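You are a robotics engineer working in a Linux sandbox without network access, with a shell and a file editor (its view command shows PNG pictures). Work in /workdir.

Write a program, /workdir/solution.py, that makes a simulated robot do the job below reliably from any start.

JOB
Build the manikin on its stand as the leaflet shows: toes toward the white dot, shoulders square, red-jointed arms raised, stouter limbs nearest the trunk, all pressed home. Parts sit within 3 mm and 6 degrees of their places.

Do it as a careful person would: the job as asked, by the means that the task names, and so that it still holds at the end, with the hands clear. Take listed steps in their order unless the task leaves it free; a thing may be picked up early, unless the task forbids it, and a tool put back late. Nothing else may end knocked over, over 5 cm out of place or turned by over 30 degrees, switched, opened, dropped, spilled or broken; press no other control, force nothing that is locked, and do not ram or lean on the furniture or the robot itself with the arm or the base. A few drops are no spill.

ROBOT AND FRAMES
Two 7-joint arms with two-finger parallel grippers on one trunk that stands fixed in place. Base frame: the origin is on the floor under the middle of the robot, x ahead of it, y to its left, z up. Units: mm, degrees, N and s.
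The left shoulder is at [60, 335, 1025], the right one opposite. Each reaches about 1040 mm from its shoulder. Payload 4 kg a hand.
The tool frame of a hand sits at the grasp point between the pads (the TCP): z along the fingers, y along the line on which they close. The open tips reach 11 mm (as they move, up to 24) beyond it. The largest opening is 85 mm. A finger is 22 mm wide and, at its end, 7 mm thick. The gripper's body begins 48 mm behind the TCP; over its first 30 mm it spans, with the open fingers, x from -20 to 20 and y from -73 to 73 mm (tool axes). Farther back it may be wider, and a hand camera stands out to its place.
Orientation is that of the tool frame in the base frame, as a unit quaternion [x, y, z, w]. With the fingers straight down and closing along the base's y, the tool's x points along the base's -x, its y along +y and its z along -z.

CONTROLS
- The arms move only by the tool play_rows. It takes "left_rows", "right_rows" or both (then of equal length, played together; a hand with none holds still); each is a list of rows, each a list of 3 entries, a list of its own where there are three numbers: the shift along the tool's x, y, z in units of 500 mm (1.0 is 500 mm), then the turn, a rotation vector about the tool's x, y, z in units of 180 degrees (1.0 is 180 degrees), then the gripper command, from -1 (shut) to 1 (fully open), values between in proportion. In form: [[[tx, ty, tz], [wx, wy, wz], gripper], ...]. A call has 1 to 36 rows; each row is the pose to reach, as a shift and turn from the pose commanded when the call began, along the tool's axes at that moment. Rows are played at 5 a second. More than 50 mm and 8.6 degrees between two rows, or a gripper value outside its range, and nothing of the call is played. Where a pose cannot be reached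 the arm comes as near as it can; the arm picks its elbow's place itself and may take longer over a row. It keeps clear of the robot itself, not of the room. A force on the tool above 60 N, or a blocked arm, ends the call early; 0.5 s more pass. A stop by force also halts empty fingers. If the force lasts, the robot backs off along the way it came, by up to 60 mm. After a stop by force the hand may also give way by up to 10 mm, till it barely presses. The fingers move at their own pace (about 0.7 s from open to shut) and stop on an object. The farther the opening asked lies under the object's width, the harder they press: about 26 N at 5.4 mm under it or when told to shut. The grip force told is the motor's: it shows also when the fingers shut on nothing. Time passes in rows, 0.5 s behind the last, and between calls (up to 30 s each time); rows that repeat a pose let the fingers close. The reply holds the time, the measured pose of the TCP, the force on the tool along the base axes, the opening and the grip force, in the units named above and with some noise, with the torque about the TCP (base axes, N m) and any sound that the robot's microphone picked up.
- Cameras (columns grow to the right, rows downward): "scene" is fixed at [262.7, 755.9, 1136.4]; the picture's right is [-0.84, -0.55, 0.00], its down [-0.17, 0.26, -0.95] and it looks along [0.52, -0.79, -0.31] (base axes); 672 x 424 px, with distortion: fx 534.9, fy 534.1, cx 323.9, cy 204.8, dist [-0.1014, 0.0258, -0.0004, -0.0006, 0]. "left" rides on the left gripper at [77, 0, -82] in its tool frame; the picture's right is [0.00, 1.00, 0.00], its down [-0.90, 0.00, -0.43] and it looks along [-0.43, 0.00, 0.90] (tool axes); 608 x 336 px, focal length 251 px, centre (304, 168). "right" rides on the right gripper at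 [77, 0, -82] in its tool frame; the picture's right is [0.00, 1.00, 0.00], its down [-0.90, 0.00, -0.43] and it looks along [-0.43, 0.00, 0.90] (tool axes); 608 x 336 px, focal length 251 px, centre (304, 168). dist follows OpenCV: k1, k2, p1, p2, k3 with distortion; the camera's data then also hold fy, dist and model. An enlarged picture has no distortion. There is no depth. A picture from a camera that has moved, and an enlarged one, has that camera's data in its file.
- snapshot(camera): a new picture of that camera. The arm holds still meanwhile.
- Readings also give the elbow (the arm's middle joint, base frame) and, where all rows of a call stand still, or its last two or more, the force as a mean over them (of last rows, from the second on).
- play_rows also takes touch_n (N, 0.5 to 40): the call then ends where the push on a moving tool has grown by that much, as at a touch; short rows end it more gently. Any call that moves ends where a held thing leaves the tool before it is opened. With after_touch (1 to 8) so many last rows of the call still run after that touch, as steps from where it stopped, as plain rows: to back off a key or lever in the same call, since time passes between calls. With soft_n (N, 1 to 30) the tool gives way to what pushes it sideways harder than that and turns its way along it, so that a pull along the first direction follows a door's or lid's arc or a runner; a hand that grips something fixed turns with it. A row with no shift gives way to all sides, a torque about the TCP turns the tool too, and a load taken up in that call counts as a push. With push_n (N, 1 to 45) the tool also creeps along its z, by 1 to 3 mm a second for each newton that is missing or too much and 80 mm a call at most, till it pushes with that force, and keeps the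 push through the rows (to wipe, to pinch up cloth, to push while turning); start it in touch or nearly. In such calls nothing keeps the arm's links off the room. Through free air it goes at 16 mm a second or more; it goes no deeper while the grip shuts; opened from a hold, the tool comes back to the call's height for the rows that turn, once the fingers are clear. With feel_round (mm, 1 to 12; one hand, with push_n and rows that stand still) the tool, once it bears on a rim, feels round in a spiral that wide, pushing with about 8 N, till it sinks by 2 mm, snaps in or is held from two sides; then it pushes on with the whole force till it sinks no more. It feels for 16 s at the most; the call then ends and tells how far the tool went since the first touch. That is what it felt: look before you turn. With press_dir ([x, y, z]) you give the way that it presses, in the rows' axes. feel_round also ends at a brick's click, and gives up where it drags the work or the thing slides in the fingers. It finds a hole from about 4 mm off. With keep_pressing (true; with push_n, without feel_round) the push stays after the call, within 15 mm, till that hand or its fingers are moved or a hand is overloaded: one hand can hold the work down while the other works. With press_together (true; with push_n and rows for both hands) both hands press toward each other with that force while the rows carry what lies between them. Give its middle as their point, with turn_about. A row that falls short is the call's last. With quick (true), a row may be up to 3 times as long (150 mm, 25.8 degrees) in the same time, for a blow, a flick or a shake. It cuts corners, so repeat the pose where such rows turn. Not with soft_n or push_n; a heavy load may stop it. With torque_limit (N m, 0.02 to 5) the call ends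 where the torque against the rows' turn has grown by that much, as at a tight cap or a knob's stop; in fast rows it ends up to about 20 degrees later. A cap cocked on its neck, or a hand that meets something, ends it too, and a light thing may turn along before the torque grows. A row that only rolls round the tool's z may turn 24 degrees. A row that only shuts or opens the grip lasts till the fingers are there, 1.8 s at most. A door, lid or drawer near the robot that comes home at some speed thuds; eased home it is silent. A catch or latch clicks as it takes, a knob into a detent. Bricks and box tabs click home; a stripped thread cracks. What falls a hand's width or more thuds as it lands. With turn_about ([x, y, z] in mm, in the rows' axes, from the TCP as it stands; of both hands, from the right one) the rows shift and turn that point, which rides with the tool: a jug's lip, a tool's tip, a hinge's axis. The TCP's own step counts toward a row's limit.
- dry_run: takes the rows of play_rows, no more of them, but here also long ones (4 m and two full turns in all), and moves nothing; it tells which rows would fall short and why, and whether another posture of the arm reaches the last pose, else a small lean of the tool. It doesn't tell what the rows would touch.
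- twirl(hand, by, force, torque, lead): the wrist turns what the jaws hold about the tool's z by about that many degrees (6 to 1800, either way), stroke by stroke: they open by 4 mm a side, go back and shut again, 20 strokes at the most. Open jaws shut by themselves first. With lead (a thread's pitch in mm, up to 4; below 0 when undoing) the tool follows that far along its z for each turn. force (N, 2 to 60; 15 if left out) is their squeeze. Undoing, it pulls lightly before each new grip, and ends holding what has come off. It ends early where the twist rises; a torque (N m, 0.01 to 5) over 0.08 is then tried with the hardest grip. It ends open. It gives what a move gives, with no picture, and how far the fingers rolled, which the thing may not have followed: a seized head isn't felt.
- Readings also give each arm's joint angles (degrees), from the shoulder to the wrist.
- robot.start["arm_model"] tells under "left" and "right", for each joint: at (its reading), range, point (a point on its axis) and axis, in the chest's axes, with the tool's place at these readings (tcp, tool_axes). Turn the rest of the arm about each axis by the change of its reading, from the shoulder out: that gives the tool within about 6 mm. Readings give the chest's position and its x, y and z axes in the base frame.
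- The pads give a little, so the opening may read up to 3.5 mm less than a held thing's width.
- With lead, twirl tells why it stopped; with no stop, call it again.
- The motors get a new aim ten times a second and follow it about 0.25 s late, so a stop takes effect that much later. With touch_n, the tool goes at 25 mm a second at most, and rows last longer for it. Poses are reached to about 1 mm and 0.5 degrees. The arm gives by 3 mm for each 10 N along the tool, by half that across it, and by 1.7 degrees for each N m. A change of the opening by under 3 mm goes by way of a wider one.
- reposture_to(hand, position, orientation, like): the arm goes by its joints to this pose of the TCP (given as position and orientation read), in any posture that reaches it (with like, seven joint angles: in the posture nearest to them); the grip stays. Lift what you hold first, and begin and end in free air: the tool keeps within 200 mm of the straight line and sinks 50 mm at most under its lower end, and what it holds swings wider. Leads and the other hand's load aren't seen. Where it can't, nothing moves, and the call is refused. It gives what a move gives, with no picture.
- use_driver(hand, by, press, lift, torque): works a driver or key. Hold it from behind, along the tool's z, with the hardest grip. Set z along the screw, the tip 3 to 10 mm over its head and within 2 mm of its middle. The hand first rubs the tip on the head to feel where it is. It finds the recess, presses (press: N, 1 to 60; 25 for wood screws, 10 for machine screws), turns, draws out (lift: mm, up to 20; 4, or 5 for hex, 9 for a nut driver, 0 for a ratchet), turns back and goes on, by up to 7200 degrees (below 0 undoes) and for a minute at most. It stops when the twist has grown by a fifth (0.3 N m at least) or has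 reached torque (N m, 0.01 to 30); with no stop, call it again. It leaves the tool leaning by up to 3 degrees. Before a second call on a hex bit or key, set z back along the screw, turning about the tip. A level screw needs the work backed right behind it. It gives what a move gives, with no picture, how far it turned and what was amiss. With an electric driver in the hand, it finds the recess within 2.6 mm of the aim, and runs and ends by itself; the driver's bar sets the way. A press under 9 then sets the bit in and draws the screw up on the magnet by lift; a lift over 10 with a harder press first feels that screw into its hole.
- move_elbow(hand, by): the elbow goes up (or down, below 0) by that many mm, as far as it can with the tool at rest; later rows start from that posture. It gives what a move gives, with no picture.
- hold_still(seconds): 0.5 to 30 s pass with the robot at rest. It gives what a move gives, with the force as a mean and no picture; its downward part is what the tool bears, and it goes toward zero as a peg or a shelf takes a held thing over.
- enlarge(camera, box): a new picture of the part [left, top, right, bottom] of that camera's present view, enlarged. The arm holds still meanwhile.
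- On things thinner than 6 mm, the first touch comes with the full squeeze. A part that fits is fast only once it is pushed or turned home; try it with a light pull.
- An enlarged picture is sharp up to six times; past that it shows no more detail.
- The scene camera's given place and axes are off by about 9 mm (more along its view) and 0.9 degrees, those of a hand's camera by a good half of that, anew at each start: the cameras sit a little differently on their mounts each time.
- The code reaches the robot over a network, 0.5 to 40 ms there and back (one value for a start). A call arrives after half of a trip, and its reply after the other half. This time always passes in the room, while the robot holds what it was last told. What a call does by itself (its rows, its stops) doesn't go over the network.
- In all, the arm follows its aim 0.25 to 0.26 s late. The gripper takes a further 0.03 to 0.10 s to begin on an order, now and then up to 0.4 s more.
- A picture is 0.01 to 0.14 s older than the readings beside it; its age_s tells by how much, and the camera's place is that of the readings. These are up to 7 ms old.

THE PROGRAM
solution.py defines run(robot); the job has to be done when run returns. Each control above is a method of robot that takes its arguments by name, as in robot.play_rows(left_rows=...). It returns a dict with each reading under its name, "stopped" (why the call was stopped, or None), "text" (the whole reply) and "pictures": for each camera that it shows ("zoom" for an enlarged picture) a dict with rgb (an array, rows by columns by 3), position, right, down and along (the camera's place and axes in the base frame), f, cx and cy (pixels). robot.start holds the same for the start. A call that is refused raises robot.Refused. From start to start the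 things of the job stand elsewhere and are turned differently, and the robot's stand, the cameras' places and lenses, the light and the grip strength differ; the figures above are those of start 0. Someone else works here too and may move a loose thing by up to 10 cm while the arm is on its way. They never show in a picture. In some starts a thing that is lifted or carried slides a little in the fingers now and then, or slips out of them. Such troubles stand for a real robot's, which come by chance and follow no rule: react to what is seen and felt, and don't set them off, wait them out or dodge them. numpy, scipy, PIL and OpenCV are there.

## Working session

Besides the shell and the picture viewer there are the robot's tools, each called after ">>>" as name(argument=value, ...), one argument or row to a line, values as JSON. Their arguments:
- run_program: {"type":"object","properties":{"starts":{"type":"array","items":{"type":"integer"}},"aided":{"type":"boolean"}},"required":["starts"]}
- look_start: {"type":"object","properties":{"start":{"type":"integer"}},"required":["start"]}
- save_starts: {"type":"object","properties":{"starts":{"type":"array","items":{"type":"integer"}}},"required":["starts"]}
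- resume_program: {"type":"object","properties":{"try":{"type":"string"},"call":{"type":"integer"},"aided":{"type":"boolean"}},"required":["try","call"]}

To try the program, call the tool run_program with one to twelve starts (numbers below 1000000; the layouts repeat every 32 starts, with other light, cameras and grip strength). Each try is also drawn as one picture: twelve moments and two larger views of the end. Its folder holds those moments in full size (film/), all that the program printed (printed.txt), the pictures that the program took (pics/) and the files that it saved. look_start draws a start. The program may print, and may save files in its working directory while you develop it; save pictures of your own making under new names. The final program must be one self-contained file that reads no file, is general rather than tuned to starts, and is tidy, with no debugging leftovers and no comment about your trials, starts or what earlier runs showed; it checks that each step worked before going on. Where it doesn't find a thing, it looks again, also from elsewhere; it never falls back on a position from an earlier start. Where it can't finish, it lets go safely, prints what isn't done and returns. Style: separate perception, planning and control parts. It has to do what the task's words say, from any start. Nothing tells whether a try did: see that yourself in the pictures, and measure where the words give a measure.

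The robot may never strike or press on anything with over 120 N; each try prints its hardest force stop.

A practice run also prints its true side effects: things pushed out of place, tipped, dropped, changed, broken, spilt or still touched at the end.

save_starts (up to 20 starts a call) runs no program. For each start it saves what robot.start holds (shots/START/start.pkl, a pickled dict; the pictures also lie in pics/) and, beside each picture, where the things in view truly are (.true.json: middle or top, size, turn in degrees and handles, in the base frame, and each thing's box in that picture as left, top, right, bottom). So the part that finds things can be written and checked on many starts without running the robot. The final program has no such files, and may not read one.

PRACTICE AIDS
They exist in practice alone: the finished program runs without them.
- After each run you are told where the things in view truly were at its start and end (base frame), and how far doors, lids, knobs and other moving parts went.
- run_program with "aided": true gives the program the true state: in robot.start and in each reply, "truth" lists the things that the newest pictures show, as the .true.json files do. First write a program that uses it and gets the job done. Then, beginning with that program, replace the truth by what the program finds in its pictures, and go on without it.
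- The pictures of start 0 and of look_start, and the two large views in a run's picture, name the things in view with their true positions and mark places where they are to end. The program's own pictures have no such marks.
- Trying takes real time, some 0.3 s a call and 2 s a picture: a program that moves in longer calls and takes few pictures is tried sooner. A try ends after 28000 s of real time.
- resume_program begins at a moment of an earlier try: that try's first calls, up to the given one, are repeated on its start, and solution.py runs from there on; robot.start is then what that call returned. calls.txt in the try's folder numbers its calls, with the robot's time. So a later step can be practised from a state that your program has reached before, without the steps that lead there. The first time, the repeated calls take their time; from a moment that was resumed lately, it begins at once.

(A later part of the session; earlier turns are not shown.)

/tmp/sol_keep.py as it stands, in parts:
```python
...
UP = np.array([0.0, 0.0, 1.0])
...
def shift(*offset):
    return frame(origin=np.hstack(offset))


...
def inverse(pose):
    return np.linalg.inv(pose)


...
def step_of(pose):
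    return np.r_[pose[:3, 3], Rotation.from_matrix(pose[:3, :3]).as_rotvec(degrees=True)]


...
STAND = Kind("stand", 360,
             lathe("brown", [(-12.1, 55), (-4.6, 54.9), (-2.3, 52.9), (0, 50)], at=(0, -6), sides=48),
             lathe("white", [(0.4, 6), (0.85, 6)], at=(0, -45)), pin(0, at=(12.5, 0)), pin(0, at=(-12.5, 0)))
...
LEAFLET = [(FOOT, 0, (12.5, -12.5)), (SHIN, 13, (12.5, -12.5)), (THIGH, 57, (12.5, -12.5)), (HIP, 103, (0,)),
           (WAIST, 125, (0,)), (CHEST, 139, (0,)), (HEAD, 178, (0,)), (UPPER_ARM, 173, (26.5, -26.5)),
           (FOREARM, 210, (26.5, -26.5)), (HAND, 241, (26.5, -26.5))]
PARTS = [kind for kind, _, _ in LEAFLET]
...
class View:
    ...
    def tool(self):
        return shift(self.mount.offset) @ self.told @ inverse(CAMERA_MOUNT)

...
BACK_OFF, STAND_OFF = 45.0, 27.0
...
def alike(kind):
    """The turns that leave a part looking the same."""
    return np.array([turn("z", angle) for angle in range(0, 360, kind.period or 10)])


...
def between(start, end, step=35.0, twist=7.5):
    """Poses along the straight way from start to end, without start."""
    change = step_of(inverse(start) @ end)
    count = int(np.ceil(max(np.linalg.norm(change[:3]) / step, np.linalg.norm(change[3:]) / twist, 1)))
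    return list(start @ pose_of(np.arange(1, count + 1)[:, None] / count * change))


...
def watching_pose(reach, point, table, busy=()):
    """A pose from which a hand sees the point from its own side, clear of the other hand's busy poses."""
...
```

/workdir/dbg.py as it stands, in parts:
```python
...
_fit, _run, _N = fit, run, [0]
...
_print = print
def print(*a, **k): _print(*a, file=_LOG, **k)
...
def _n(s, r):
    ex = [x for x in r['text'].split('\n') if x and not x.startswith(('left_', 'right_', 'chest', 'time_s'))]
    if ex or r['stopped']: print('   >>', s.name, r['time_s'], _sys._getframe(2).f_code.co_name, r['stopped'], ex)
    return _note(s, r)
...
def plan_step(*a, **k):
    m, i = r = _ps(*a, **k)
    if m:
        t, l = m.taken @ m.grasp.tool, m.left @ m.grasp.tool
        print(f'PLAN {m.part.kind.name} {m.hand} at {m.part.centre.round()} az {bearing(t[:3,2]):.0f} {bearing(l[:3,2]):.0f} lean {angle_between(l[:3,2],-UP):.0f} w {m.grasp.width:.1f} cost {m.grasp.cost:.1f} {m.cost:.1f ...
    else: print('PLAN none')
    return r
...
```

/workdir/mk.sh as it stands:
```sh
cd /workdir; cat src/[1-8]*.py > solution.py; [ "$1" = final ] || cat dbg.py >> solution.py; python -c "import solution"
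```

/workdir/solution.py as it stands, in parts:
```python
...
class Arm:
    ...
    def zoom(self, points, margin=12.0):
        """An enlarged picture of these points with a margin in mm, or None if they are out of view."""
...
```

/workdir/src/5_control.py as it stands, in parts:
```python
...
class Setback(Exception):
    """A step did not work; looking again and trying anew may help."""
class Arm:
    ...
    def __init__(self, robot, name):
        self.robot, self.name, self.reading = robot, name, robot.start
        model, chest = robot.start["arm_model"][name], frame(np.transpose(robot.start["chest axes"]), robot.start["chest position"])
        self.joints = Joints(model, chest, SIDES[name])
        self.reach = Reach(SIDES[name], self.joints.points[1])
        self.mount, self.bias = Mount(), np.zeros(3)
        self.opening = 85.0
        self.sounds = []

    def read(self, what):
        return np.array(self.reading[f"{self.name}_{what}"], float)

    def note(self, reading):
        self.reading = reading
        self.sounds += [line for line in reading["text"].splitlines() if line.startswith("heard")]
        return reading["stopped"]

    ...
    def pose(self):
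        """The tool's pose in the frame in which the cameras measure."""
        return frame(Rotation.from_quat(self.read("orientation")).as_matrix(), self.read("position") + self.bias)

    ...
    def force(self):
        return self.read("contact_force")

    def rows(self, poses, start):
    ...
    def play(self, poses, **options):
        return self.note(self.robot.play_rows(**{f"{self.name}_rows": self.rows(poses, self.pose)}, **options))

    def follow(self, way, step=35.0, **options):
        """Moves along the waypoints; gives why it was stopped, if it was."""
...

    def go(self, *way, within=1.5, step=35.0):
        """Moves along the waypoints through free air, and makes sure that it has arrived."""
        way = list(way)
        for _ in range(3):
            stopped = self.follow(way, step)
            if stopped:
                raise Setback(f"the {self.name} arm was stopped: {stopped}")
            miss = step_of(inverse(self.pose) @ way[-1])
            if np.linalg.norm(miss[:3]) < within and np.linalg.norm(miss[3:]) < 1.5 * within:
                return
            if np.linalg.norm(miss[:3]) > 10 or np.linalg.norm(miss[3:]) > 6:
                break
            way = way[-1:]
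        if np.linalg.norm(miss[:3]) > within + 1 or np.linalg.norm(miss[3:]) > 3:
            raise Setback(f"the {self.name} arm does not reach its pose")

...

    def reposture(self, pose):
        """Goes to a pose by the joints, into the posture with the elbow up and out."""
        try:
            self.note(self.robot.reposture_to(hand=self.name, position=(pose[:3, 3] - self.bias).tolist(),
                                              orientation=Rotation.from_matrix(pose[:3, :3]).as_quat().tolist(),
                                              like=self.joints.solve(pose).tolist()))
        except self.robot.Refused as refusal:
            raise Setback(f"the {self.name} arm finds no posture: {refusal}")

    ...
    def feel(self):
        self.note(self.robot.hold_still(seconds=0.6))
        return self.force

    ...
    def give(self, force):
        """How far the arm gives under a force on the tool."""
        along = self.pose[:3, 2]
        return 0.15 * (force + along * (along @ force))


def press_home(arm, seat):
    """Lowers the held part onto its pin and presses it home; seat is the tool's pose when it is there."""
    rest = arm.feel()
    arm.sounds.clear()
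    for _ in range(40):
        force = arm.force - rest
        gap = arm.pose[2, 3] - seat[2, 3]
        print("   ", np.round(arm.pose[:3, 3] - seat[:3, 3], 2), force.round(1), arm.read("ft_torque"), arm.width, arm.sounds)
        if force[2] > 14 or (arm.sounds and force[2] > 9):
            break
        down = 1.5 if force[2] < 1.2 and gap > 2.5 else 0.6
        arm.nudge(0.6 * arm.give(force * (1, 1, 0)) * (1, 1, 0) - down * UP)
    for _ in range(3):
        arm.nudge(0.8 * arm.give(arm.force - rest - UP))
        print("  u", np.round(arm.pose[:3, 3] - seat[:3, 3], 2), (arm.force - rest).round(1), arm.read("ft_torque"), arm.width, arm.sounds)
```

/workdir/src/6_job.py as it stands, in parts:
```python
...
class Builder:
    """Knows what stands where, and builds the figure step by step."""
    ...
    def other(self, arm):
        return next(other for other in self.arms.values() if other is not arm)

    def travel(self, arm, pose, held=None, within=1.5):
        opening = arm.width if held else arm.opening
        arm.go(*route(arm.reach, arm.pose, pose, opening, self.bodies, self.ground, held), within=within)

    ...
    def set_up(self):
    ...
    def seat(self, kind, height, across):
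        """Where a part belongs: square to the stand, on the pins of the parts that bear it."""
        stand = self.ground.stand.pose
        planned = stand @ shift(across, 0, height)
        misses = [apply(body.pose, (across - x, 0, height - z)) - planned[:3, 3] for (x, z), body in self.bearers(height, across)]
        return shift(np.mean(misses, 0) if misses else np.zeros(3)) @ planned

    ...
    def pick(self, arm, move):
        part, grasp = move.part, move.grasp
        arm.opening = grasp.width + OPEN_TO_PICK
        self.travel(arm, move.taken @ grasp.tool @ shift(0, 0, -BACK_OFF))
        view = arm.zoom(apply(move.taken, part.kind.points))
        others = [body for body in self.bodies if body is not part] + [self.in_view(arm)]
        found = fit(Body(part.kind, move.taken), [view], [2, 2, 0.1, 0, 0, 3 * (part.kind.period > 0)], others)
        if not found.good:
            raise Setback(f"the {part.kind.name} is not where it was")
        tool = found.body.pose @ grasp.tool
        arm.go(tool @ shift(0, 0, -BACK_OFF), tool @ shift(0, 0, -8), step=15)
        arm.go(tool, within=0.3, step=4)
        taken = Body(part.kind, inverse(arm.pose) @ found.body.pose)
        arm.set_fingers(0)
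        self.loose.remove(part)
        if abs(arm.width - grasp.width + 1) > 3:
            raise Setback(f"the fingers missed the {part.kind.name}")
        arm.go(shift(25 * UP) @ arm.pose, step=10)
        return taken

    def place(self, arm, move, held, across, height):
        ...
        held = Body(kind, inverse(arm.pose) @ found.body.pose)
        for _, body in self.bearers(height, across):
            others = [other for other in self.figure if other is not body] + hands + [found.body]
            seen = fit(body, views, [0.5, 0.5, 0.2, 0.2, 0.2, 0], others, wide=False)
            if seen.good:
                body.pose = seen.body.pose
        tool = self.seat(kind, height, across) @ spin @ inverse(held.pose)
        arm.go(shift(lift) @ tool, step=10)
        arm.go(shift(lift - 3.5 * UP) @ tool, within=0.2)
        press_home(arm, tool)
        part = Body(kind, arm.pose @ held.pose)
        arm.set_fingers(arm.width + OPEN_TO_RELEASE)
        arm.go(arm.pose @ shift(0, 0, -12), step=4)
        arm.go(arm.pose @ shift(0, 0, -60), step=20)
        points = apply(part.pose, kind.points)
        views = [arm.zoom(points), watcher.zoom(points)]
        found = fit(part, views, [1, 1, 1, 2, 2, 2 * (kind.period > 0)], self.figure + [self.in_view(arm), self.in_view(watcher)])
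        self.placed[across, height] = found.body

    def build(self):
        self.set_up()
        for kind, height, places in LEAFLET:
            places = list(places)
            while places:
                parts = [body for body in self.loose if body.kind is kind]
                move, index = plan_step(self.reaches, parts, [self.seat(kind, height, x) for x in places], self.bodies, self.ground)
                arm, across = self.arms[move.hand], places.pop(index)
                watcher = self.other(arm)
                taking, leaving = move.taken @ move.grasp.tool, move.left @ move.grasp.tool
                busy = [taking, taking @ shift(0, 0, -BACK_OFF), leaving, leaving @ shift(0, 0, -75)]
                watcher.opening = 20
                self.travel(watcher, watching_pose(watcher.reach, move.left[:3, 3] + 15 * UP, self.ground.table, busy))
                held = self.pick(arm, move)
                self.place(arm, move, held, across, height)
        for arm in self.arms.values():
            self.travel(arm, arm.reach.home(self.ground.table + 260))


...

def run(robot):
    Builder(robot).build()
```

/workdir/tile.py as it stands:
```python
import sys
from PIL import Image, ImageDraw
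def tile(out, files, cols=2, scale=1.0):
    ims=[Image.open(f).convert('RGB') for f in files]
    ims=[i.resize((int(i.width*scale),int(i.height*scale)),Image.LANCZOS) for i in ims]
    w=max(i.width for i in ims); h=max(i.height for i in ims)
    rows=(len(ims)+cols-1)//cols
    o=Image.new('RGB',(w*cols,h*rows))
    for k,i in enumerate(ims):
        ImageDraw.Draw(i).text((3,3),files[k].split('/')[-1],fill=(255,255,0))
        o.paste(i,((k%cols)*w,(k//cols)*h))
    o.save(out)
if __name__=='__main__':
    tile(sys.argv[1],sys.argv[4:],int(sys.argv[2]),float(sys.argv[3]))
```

```bash
cd /workdir && python - <<'E'
import re
p='src/5_control.py'; s=open(p).read()
a=s.index("    def go(self, *way"); b=s.index("    def reposture(self")
s=s[:a]+'''    def go(self, *way, step=35.0):
        """Moves along the waypoints through free air, and makes sure that it has arrived."""
        stopped = self.follow(list(way), step)
        if stopped:
            raise Setback(f"the {self.name} arm was stopped: {stopped}")
        miss = step_of(inverse(self.pose) @ way[-1])
        if np.linalg.norm(miss[:3]) > 6 or np.linalg.norm(miss[3:]) > 3:
            raise Setback(f"the {self.name} arm does not reach its pose")

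    def settle(self, pose, run_up, within=0.4):
        """Ends exactly on a pose.  It comes by the same run-up each time, which takes up the joints' play alike."""
        for _ in range(3):
            self.go(shift(run_up) @ pose, pose, pose, step=5)
            if np.linalg.norm(self.pose[:3, 3] - pose[:3, 3]) < within:
                return

    def nudge(self, offset):
        """A short shift in the base frame, from the pose last commanded."""
        poses = between(self.pose, shift(offset) @ self.pose, 4)
        self.play(poses + poses[-1:] * 3)

'''+s[b:]
s=s.replace('''        return self.read("contact_force")
''','''        return self.read("mean force" if f"{self.name}_mean force" in self.reading else "contact_force")
''')
s=s.replace('''self.sounds += [line for line in reading["text"].splitlines() if line.startswith("heard")]''','''self.sounds += " ".join(line for line in reading["text"].splitlines() if line.startswith("heard"))''')
s=s.replace("self.sounds = []",'self.sounds = ""')
a=s.index("def press_home")
s=s[:a]+'''def press_home(arm, seat):
    """Lowers the held part onto its pin and presses it home; seat is the tool's pose when it is there.

    Tells whether it snapped in."""
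    rest = arm.feel()
    arm.sounds = ""
    arm.follow([seat], step=1.5, touch_n=4)
    arm.feel()
    for _ in range(12):
        force, gap = arm.force - rest, arm.pose[2, 3] - seat[2, 3]
        print("   ", np.round(arm.pose[:3, 3] - seat[:3, 3], 2), force.round(1), arm.read("ft_torque"), arm.width, arm.sounds)
        if force[2] > (5 if "snap" in arm.sounds or gap > 3 else 14) or gap < -4:
            break
        arm.nudge(arm.give(0.8 * force * (1, 1, 0) - 5 * UP))
    home = "snap" in arm.sounds
    for _ in range(4 * home):
        if np.linalg.norm(arm.force - rest - UP) < 1.5:
            break
        arm.nudge(1.3 * arm.give(arm.force - rest - UP))
        print("  u", np.round(arm.pose[:3, 3] - seat[:3, 3], 2), (arm.force - rest).round(1), arm.read("ft_torque"), arm.width, arm.sounds)
    return home


'''
open(p,'w').write(s)

p='src/6_job.py'; s=open(p).read()
s=s.replace("def travel(self, arm, pose, held=None, within=1.5):","def travel(self, arm, pose, held=None):").replace(", self.ground, held), within=within)",", self.ground, held))")
s=s.replace('''        arm.go(tool @ shift(0, 0, -BACK_OFF), tool @ shift(0, 0, -8), step=15)
        arm.go(tool, within=0.3, step=4)
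''','''        arm.go(tool @ shift(0, 0, -BACK_OFF), tool @ shift(0, 0, -12), step=15)
        arm.settle(tool, -5 * tool[:3, 2], 0.5)
''')
s=s.replace('''        arm.go(shift(lift - 3.5 * UP) @ tool, within=0.2)
        press_home(arm, tool)
''','''        arm.settle(shift(lift - 3.5 * UP) @ tool, 4 * UP)
        if not press_home(arm, tool):
            raise Setback(f"the {kind.name} did not snap in")
''')
a=s.index("    def build(self):")
s=s[:a]+'''    def open_step(self):
        """The leaflet's first step that isn't done, with its empty seats."""
        for kind, height, places in LEAFLET:
            places = [across for across in places if (across, height) not in self.placed]
            if places:
                return kind, height, places
        return None

    def add_part(self, kind, height, places):
        parts = [body for body in self.loose if body.kind is kind]
        move, index = plan_step(self.reaches, parts, [self.seat(kind, height, x) for x in places], self.bodies, self.ground)
        arm, across = self.arms[move.hand], places[index]
        watcher = self.other(arm)
        taking, leaving = move.taken @ move.grasp.tool, move.left @ move.grasp.tool
        busy = [taking, taking @ shift(0, 0, -BACK_OFF), leaving, leaving @ shift(0, 0, -75)]
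        watcher.opening = 20
        self.travel(watcher, watching_pose(watcher.reach, move.left[:3, 3] + 15 * UP, self.ground.table, busy))
        held = self.pick(arm, move)
        self.place(arm, move, held, across, height)

    def build(self):
        if self.ground is None:
            self.set_up()
        while self.open_step():
            self.add_part(*self.open_step())
        for arm in self.arms.values():
            self.travel(arm, arm.reach.home(self.ground.table + 260))


# Heading, lean, distance, the stand's angles above and aside in the picture, and roll, for the left hand.
CALIBRATION_VIEWS = [(-26, 40, 290, 0, 0, 0), (-20, 62, 260, 0, 0, 0), (-50, 45, 220, -5, 0, 0), (-26, 45, 230, 0, 0, 45),
                     (-26, 45, 230, 0, 0, -45), (10, 36, 200, -5, 0, 0), (-25, 50, 300, 13, 34, 0)]


def run(robot):
    Builder(robot).build()
'''
open(p,'w').write(s)

p='dbg.py'; s=open(p).read()
s=s.replace("('left_', 'right_', 'chest', 'time_s')","('left_', 'right_', 'chest', 'time_s', 'left joints', 'right joints')")
a=s.index("def run(robot):")
s=s[:a]+'''_CALLS = [0]
class _R:
    def __init__(s, r): s._r = r; s.start = r.start; s.Refused = r.Refused
    def __getattr__(s, n):
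        f = getattr(s._r, n)
        def g(**k):
            _CALLS[0] += 1
            return f(**k)
        return g
_KINDS = {k.name: k for k in PARTS + [STAND] + [v for v in list(globals().values()) if isinstance(v, Kind)]}
class _P(_pk.Pickler):
    def persistent_id(s, o):
        if isinstance(o, Kind) and _KINDS.get(o.name) is o: return ('K', o.name)
        if isinstance(o, _R): return ('R', 0)
        if isinstance(o, type) and globals().get(o.__name__) is o: return ('C', o.__name__)
        if isinstance(o, (Kind, Piece, Body, Ground, Mount, Arm, Builder, Reach, Joints)): 
            if id(o) not in s.seen:
                s.seen[id(o)] = o; return ('N', id(o), type(o).__name__, o.__dict__)
            return ('O', id(o))
class _U(_pk.Unpickler):
    def persistent_load(s, p):
        if p[0] == 'K': return _KINDS[p[1]]
        if p[0] == 'R': return s.robot
        if p[0] == 'C': return globals()[p[1]]
        o = s.seen.setdefault(p[1], None)
        if o is None: o = s.seen[p[1]] = object.__new__(globals()[p[2]])
        if p[0] == 'N': o.__dict__.update(p[3])
        return o
def _save(b):
    with open(f'state{_CALLS[0]:04}.pkl', 'wb') as f:
        p = _P(f); p.seen = {}; p.dump((b, {k: {**v, 'rgb': v['rgb'][:, :, :1] * 0} for k, v in b.arms['left'].robot.start['pictures'].items() if k != 'scene'}))
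    print('STATE', _CALLS[0], len(b.placed))
def _load(name, robot):
    u = _U(open(name, 'rb')); u.seen = {}; u.robot = robot
    return u.load()
_ap = Builder.add_part
def _a(s, *a):
    _save(s); return _ap(s, *a)
Builder.add_part = _a
def run(robot):
    robot = _R(robot); t0 = _tm.time()
    try:
        if robot.start['time_s'] > 1:
            name = open('/workdir/resume.txt').read().strip()
            b, pics = _load(name, robot); _CALLS[0] = int(name[-8:-4])
            robot.start['pictures'] = pics
            for a in b.arms.values(): a.reading = robot.start
            b.build()
        else: _run(robot)
    except Exception: print(_tb.format_exc()); _print(_tb.format_exc()[-300:])
    print('REAL', round(_tm.time() - t0), 'CPU', round(_tm.process_time()))
'''
open('dbg.py','w').write(s)
E
sh mk.sh
```

```text
(no output)
```

>>> run_program(
  starts=[0],
)

```text
start 0: the program ran to its end; ended at 377 s after 254 calls; force stops 0; side effects: mk hips is still touched; picture: runs/012_start0/film.png
truly, at the start (base frame, mm): manikin stand middle [765.0, -31.0, 753.0], turned -111.0 degrees; manikin hip block middle [745.0, 263.0, 764.0], turned -82.0 degrees; manikin foot middle [665.0, 202.0, 759.0], turned -82.0 degrees; manikin shin middle [757.0, 174.0, 775.0], turned -82.0 degrees; manikin thigh middle [733.0, 353.0, 779.0], turned -82.0 degrees; manikin foot middle [692.0, -207.0, 759.0], turned -95.0 degrees; manikin shin middle [778.0, -224.0, 775.0], turned -95.0 degrees; manikin thigh middle [762.0, -404.0, 779.0], turned -95.0 degrees; manikin waist ball middle [659.0, 302.0, 760.0], turned -82.0 degrees; manikin chest middle [770.0, -314.0, 772.0], turned -95.0 degrees; manikin head middle [686.0, -357.0, 767.0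], turned -95.0 degrees; manikin upper arm middle [679.0, 154.0, 771.0], turned -82.0 degrees; manikin forearm middle [652.0, 352.0, 768.0], turned -82.0 degrees; manikin hand middle [665.0, 253.0, 762.0], turned -82.0 degrees; manikin upper arm middle [691.0, -307.0, 771.0], turned -95.0 degrees; manikin forearm middle [682.0, -407.0, 768.0], turned -95.0 degrees
truly, at the end (base frame, mm): manikin stand middle [765.0, -31.0, 753.0], turned -111.0 degrees; manikin hip block middle [764.0, -37.0, 891.0], turned -112.0 degrees; manikin foot middle [769.0, -19.0, 769.0], turned -111.0 degrees; manikin shin middle [776.0, -22.0, 797.0], turned -103.0 degrees; manikin thigh middle [776.0, -22.0, 846.0], turned -113.0 degrees; manikin foot middle [760.0, -43.0, 769.0], turned -112.0 degrees; manikin shin middle [766.0, -45.0, 797.0], turned -46.0 degrees; manikin thigh middle [766.0, -45.0, 846.0], turned -26.0 degrees; manikin waist ball middle [659.0, 302.0, 760.0], turned -82.0 degrees; manikin chest middle [770.0, -314.0, 772.0], turned -95.0 degrees; manikin head middle [686.0, -357.0, 767.0], turned -95.0 degrees; manikin upper arm middle [679.0, 153.0, 771.0], turned -82.0 degrees; manikin forearm middle [652.0, 352.0, 768.0], turned -82.0 degrees; manikin hand middle [665.0, 253.0, 762.0], turned -82.0 degrees; manikin upper arm middle [691.0, -307.0, 771.0], turned -95.0 degrees; manikin forearm middle [682.0, -406.0, 768.0], turned -95.0 degrees
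  ~~~^^^^^^^
  File "solution.py", line 1170, in add_part
    self.place(arm, move, held, across, height)
    ~~~~~~~~~~^^^^^^^^^^^^^^^^^^^^^^^^^^^^^^^^^
  File "solution.py", line 1142, in place
    raise Setback(f"the {kind.name} did not snap in")
<run_path>.Setback: the hip block did not snap in
```

```bash
cd /workdir; grep -v "^  id\|STATE" runs/012_start0/log.txt | cut -c1-150 | sed -n '1,14p;/PLAN thigh r/,$p'; grep STATE runs/012_start0/log.txt | tail -1
```

```text
CAL 14 [ 770.31  -34.3   757.44   -0.     -0.   -111.02] 1.18 [-3.33  2.58  7.94 -0.17  0.25  0.  ] [-2.27  0.63 -0.67 -0.26 -0.15 -0.61] [ 0.57 -1.26
PLAN foot left at [664. 201. 755.] az 8 -21 lean 45 w 14.4 cost 1.8 2.6
  fit1 pick foot [ 1.    0.37  0.01 -0.    0.   -0.44] [1.] at [672.33 202.67 748.42] tilt 0.0
  fingers left 0 13.1 25.6 [-0.16  0.1  -0.15] [ -10.   65.  -51.  112.  128.   63. -127.] 113.3
  fit2 place foot [-0.53  0.21 -0.81 -0.07 -0.   -0.1 ] [0.88 0.99] at [747.1  -12.61 767.65] tilt 0.1
   >> left 127.8 press_home None ['heard: snap']
    [-0.18  0.24  0.08] [ 0.6 -0.1  1.5] [ 0.02 -0.02  0.07] 13.1 heard: snap
    [-0.08  0.14  0.08] [-1.6  2.1  2.2] [-0.01  0.02  0.01] 13.1 heard: snap
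    [-0.08  0.14  0.08] [-2.4  2.4  3.1] [0.03 0.03 0.04] 13.1 heard: snap
    [-0.18  0.24  0.08] [-1.   1.1  3.6] [-0.01 -0.02 -0.02] 13.1 heard: snap
    [-0.18  0.24 -0.02] [-1.8  1.6  5.1] [ 0.03 -0.01  0.02] 13.1 heard: snap
  u [-0.18  0.24 -0.02] [ 0.2 -0.4  2.9] [ 0.01 -0.06  0.03] 13.1 heard: snap
  u [-0.18  0.24 -0.02] [ 0.9 -0.7  2.7] [-0.03 -0.03  0.  ] 13.1 heard: snap
  u [-0.18  0.24 -0.02] [ 1.3 -0.6  2.5] [-0.01 -0.04 -0.01] 13.1 heard: snap
PLAN thigh right at [ 762. -404.  771.] az -10 59 lean 45 w 19.6 cost 0.0 0.5
  fit19 pick thigh [ 0.3  -0.01  0.02 -0.    0.    0.  ] [0.97] at [ 762.14 -404.17  748.5 ] tilt 0.0
  fingers right 0 18.8 25.8 [ 0.03 -0.1  -0.12] [  1.  51.   8. 101.   1. -17. -10.] 318.4
  fit20 place thigh [ 0.5  -0.87  0.67 -0.91 -0.49 -0.92] [0.93 1.  ] at [751.52 -68.47 829.31] tilt 0.9
  fit21 place shin [ 0.08 -0.57 -0.06  0.02  0.07  0.  ] [1.   0.94] at [765.62 -46.77 770.43] tilt 0.8
   >> right 332.4 follow None ['heard: snap']
    [ 0.37 -0.09  0.07] [0.1 1.2 1.5] [ 0.06  0.01 -0.05] 18.5 heard: snap
    [1.37 0.21 0.17] [-0.8 -0.1  3. ] [ 0.    0.05 -0.05] 18.8 heard: snap
    [1.57 0.21 0.07] [-1.2  0.1  4.4] [ 0.02  0.01 -0.07] 18.8 heard: snap
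    [ 1.77  0.91 -0.03] [-1.1 -0.4  5.6] [ 0.05  0.03 -0.04] 18.8 heard: snap
  u [ 1.57  0.51 -0.03] [-0.8  1.   4.1] [ 0.04  0.01 -0.04] 18.8 heard: snap
  u [ 1.27  0.61 -0.03] [0.4 0.4 2.8] [ 0.07 -0.09 -0.03] 18.8 heard: snap
  u [1.27 0.81 0.07] [1.1 0.2 2.7] [ 0.   -0.12 -0.03] 18.8 heard: snap
  u [ 0.47  0.21 -0.03] [1.4 0.4 2.6] [ 0.   -0.17 -0.04] 18.8 heard: snap
  fingers right 22.3 22.3 0.0 [ 0.09 -0.12  0.37] [-17.  70. -60.  71.  33.  29.  34.] 344.1
  fit22 place thigh [-0.65  0.16  0.21 -0.53  0.46  0.  ] [0.95 0.87] at [765.82 -46.01 814.66] tilt 0.4
PLAN hip block left at [744. 262. 759.] az 7 -21 lean 35 w 43.7 cost 1.4 2.6
  fit23 pick hip block [ 1.31  0.51  0.12 -0.    0.    0.53] [0.95] at [745.06 262.9  748.57] tilt 0.0
  fingers left 0 40.8 25.2 [-0.37 -0.09  0.22] [-18.  66. -53.  91. 105.  48. -92.] 359.2
  fit24 place hip block [-1.2   0.2   0.79 -0.01 -0.69  0.27] [0.64 0.88] at [734.79 -25.59 877.16] tilt 0.4
  fit25 place thigh [-0.07  0.15 -0.09 -0.02 -0.05 -0.  ] [0.68 0.99] at [774.94 -22.63 814.02] tilt 0.1
  fit26 place thigh [ 0.15  0.11 -0.13 -0.01  0.05  0.  ] [0.8  0.97] at [765.95 -45.91 814.52] tilt 0.5
   >> left 372.2 follow stopped in row 7 (left hand): the force on the tool changed by as much as was asked; the commanded pose now lies on the row's 
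    [ 0.3  -0.53 14.21] [-0.1  0.4  0.6] [-0.01  0.02  0.02] 40.8 
    [ 0.5  -0.63 14.11] [-0.   0.8  2.4] [ 0.04 -0.04  0.04] 40.8 
    [ 1.2  -0.63 14.21] [-0.6  0.2  4. ] [ 0.08 -0.06 -0.01] 40.8 
    [ 1.4  -0.93 14.11] [-0.7  0.6  5. ] [ 0.05 -0.07  0.01] 40.8 
Traceback (most recent call last):
  File "solution.py", line 1291, in run
    else: _run(robot)
          ~~~~^^^^^^^
  File "solution.py", line 1187, in run
    Builder(robot).build()
    ~~~~~~~~~~~~~~~~~~~~^^
  File "solution.py", line 1176, in build
    self.add_part(*self.open_step())
    ~~~~~~~~~~~~~^^^^^^^^^^^^^^^^^^^
  File "solution.py", line 1280, in _a
    _save(s); return _ap(s, *a)
                     ~~~^^^^^^^
  File "solution.py", line 1170, in add_part
    self.place(arm, move, held, across, height)
    ~~~~~~~~~~^^^^^^^^^^^^^^^^^^^^^^^^^^^^^^^^^
  File "solution.py", line 1142, in place
    raise Setback(f"the {kind.name} did not snap in")
<run_path>.Setback: the hip block did not snap in

REAL 533 CPU 56
STATE 232 6
```

```bash
cd /workdir && python tile.py v/a.png 1 1 runs/012_start0/fit024.jpg runs/012_start0/fit025.jpg runs/012_start0/fit026.jpg; tail -14 runs/012_start0/calls.txt; grep "stopped in row" runs/012_start0/log.txt | cut -c1-700
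```

```text
241 360.5 s play_rows
242 363.1 s play_rows
243 363.1 s enlarge
244 363.1 s enlarge
245 365.3 s play_rows
246 366.6 s play_rows
247 367.9 s play_rows
248 369.3 s play_rows
249 370.4 s hold_still
250 372.2 s play_rows
251 373.4 s hold_still
252 374.7 s play_rows
253 376.0 s play_rows
254 377.3 s play_rows
   >> left 372.2 follow stopped in row 7 (left hand): the force on the tool changed by as much as was asked; the commanded pose now lies on the row's line, as far along as the tool got ["stopped in row 7 (left hand): the force on the tool changed by as much as was asked; the commanded pose now lies on the row's line, as far along as the tool got"]
```

View /workdir/v/a.png

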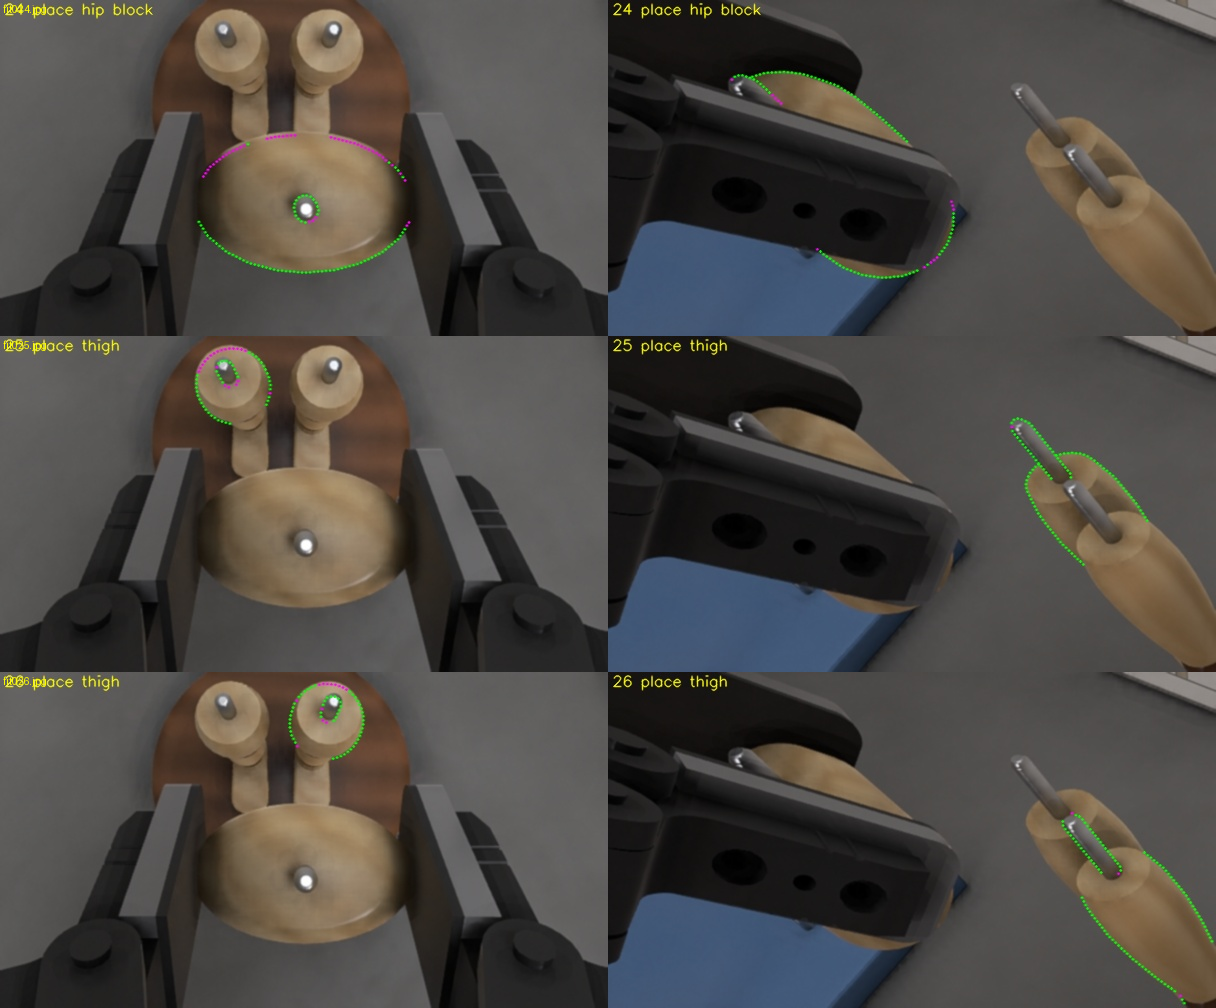

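```bash
cd /workdir && cat > exp.sh <<'E'
# usage: sh exp.sh statefile < body   (body of function exp(b, robot))
cd /workdir; echo $1 > resume.txt; cat src/[1-8]*.py dbg.py > solution.py
( echo; echo "def _exp(b):"; echo "    L, R = b.arms['left'], b.arms['right']; robot = L.robot"; sed 's/^/    /'; echo "Builder.build = _exp" ) >> solution.py
python -c "import solution"
E
sh exp.sh /workdir/runs/012_start0/state0232.pkl <<'E'
c = np.array([770.5, -34, 880.])
pts = [c + (0, 0, 25), c - (0, 0, 25)]
for a in (L, R):
    v = a.zoom(pts); cv2.imwrite(f'{a.name}.png', v.rgb[..., ::-1])
print(L.pose, L.bias, R.bias)
E
```

```text
(no output)
```

>>> resume_program(
  try="012_start0",
  call=254,
)

```text
start 0: the program ran to its end; ended at 377 s after 2 calls; force stops 0; side effects: mk hips is still touched; picture: runs/013_start0/film.png
truly, at the start (base frame, mm): manikin stand middle [765.0, -31.0, 753.0], turned -111.0 degrees; manikin hip block middle [745.0, 263.0, 764.0], turned -82.0 degrees; manikin foot middle [665.0, 202.0, 759.0], turned -82.0 degrees; manikin shin middle [757.0, 174.0, 775.0], turned -82.0 degrees; manikin thigh middle [733.0, 353.0, 779.0], turned -82.0 degrees; manikin foot middle [692.0, -207.0, 759.0], turned -95.0 degrees; manikin shin middle [778.0, -224.0, 775.0], turned -95.0 degrees; manikin thigh middle [762.0, -404.0, 779.0], turned -95.0 degrees; manikin waist ball middle [659.0, 302.0, 760.0], turned -82.0 degrees; manikin chest middle [770.0, -314.0, 772.0], turned -95.0 degrees; manikin head middle [686.0, -357.0, 767.0], turned -95.0 degrees; manikin upper arm middle [679.0, 154.0, 771.0], turned -82.0 degrees; manikin forearm middle [652.0, 352.0, 768.0], turned -82.0 degrees; manikin hand middle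 [665.0, 253.0, 762.0], turned -82.0 degrees; manikin upper arm middle [691.0, -307.0, 771.0], turned -95.0 degrees; manikin forearm middle [682.0, -407.0, 768.0], turned -95.0 degrees
truly, at the end (base frame, mm): manikin stand middle [765.0, -31.0, 753.0], turned -111.0 degrees; manikin hip block middle [763.0, -37.0, 891.0], turned -111.0 degrees; manikin foot middle [769.0, -19.0, 769.0], turned -111.0 degrees; manikin shin middle [776.0, -22.0, 797.0], turned -103.0 degrees; manikin thigh middle [776.0, -22.0, 846.0], turned -113.0 degrees; manikin foot middle [760.0, -43.0, 769.0], turned -111.0 degrees; manikin shin middle [767.0, -45.0, 797.0], turned -47.0 degrees; manikin thigh middle [767.0, -45.0, 846.0], turned -26.0 degrees; manikin waist ball middle [659.0, 302.0, 760.0], turned -82.0 degrees; manikin chest middle [770.0, -314.0, 772.0], turned -95.0 degrees; manikin head middle [686.0, -356.0, 767.0], turned -95.0 degrees; manikin upper arm middle [679.0, 154.0, 771.0], turned -82.0 degrees; manikin forearm middle [652.0, 352.0, 768.0], turned -82.0 degrees; manikin hand middle [665.0, 253.0, 762.0], turned -82.0 degrees; manikin upper arm middle [691.0, -307.0, 771.0], turned -95.0 degrees; manikin forearm middle [682.0, -406.0, 768.0], turned -95.0 degrees
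[ WARN:0@467.395] global loadsave.cpp:1063 imwrite_ Unsupported depth image for selected encoder is fallbacked to CV_8U.
```

```bash
cd /workdir; cat runs/013_start0/log.txt; python tile.py v/a.png 2 1 runs/013_start0/left.png runs/013_start0/right.png
```

```text
[[  0.75  -0.36   0.55 759.38]
 [ -0.29  -0.93  -0.21 -35.49]
 [  0.59  -0.    -0.81 902.03]
 [  0.     0.     0.     1.  ]] [-0.12 -0.39 -0.67] [ 0.15 -0.36 -0.19]
REAL 1 CPU 1
```

View /workdir/v/a.png

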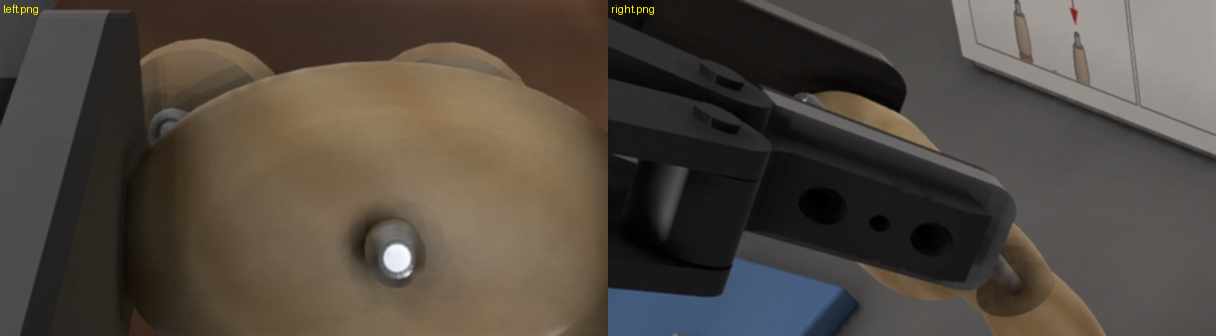

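```bash
cd /workdir && grep STATE runs/012_start0/log.txt | tr '\n' ' '; awk '{printf "%s:%s:%.1f  ", $1, substr($4,1,4), $2-p; p=$2}' runs/012_start0/calls.txt | fold -w 200 | sed -n '1,5p;13,17p'; nproc; ps aux --sort=-%cpu | head -5 | cut -c1-200
```

```text
STATE 46 0 STATE 78 1 STATE 108 2 STATE 140 3 STATE 171 4 STATE 201 5 STATE 232 6 1:repo:12.4  2:repo:12.2  3:play:1.5  4:snap:0.0  5:play:2.9  6:enla:0.0  7:play:2.4  8:enla:0.0  9:play:3.7  10:enla:0.0  11:play:2.7  12:enla:0.0  13:play:4.1  14:enla:0.1  15:play:2.8  16:enla:0.0 
 17:play:3.3  18:enla:0.0  19:play:2.9  20:play:1.5  21:snap:0.0  22:play:2.5  23:enla:0.0  24:play:2.8  25:enla:0.0  26:play:3.5  27:enla:0.0  28:play:3.5  29:enla:0.0  30:play:4.0  31:enla:0.0  32:p
lay:3.8  33:enla:0.0  34:play:3.2  35:enla:0.0  36:play:2.8  37:snap:1.0  38:enla:0.0  39:enla:6.5  40:enla:2.5  41:enla:1.7  42:snap:0.9  43:enla:0.1  44:enla:5.1  45:enla:2.4  46:enla:1.6  47:play:3
.4  48:play:1.8  49:enla:0.0  50:play:2.0  51:play:1.6  52:play:1.5  53:play:1.3  54:play:1.3  55:play:1.3  56:play:2.8  57:enla:0.0  58:enla:0.0  59:play:2.1  60:play:1.4  61:play:1.3  62:play:1.3  6
3:hold:1.1  64:play:2.1  65:hold:1.1  66:play:1.4  67:play:1.3  68:play:1.3  69:play:1.3  70:play:1.3  71:play:1.3  72:play:1.4  73:play:1.3  74:play:1.3  75:play:1.3  76:play:1.5  77:enla:0.0  78:enl
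180:play:1.3  181:play:3.3  182:enla:0.1  183:enla:0.0  184:play:2.1  185:play:1.3  186:hold:1.2  187:play:2.1  188:hold:1.1  189:play:1.3  190:play:1.3  191:play:1.3  192:play:1.3  193:play:1.4  194:
play:1.3  195:play:1.3  196:play:1.3  197:play:1.3  198:play:1.5  199:play:1.4  200:enla:0.0  201:enla:0.0  202:play:2.9  203:play:1.8  204:enla:0.0  205:play:1.9  206:play:1.5  207:play:1.5  208:play
:1.3  209:play:1.5  210:play:1.4  211:play:3.2  212:enla:0.0  213:enla:0.0  214:play:2.2  215:play:1.3  216:play:1.4  217:play:1.3  218:hold:1.1  219:play:2.1  220:hold:1.1  221:play:1.3  222:play:1.3
  223:play:1.4  224:play:1.3  225:play:1.3  226:play:1.3  227:play:1.3  228:play:1.4  229:play:1.3  230:play:1.3  231:enla:0.0  232:enla:0.0  233:play:2.6  234:play:1.7  235:enla:0.0  236:play:1.9  23
7:play:1.7  238:play:1.6  239:play:1.7  240:play:1.3  241:play:1.3  242:play:2.6  243:enla:0.0  244:enla:0.0  245:play:2.2  246:play:1.3  247:play:1.3  248:play:1.4  249:hold:1.1  250:play:1.8  251:ho
2
USER       PID %CPU %MEM    VSZ   RSS TTY      STAT START   TIME COMMAND
root      2551  0.2  0.0      0     0 ?        I    02:05   0:04 [kdamond.0]
root         1  0.2  0.3  65664 13120 ?        S<Ll 00:21   0:20 /process_api --firecracker-init --addr 0.0.0.0:2024 --max-ws-buffer-size 32768 --block-local-connections --log-vsock-port 5002 --contro
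root       444  0.0  0.0   5556  1112 ?        Sl   00:21   0:00 line_io_tools/binary_backend --uid 1000 --gid 1000 --startup-timeout 60 --env {"AWS_CA_BUNDLE": "/etc/ssl/certs/ca-certificates.crt", "
```

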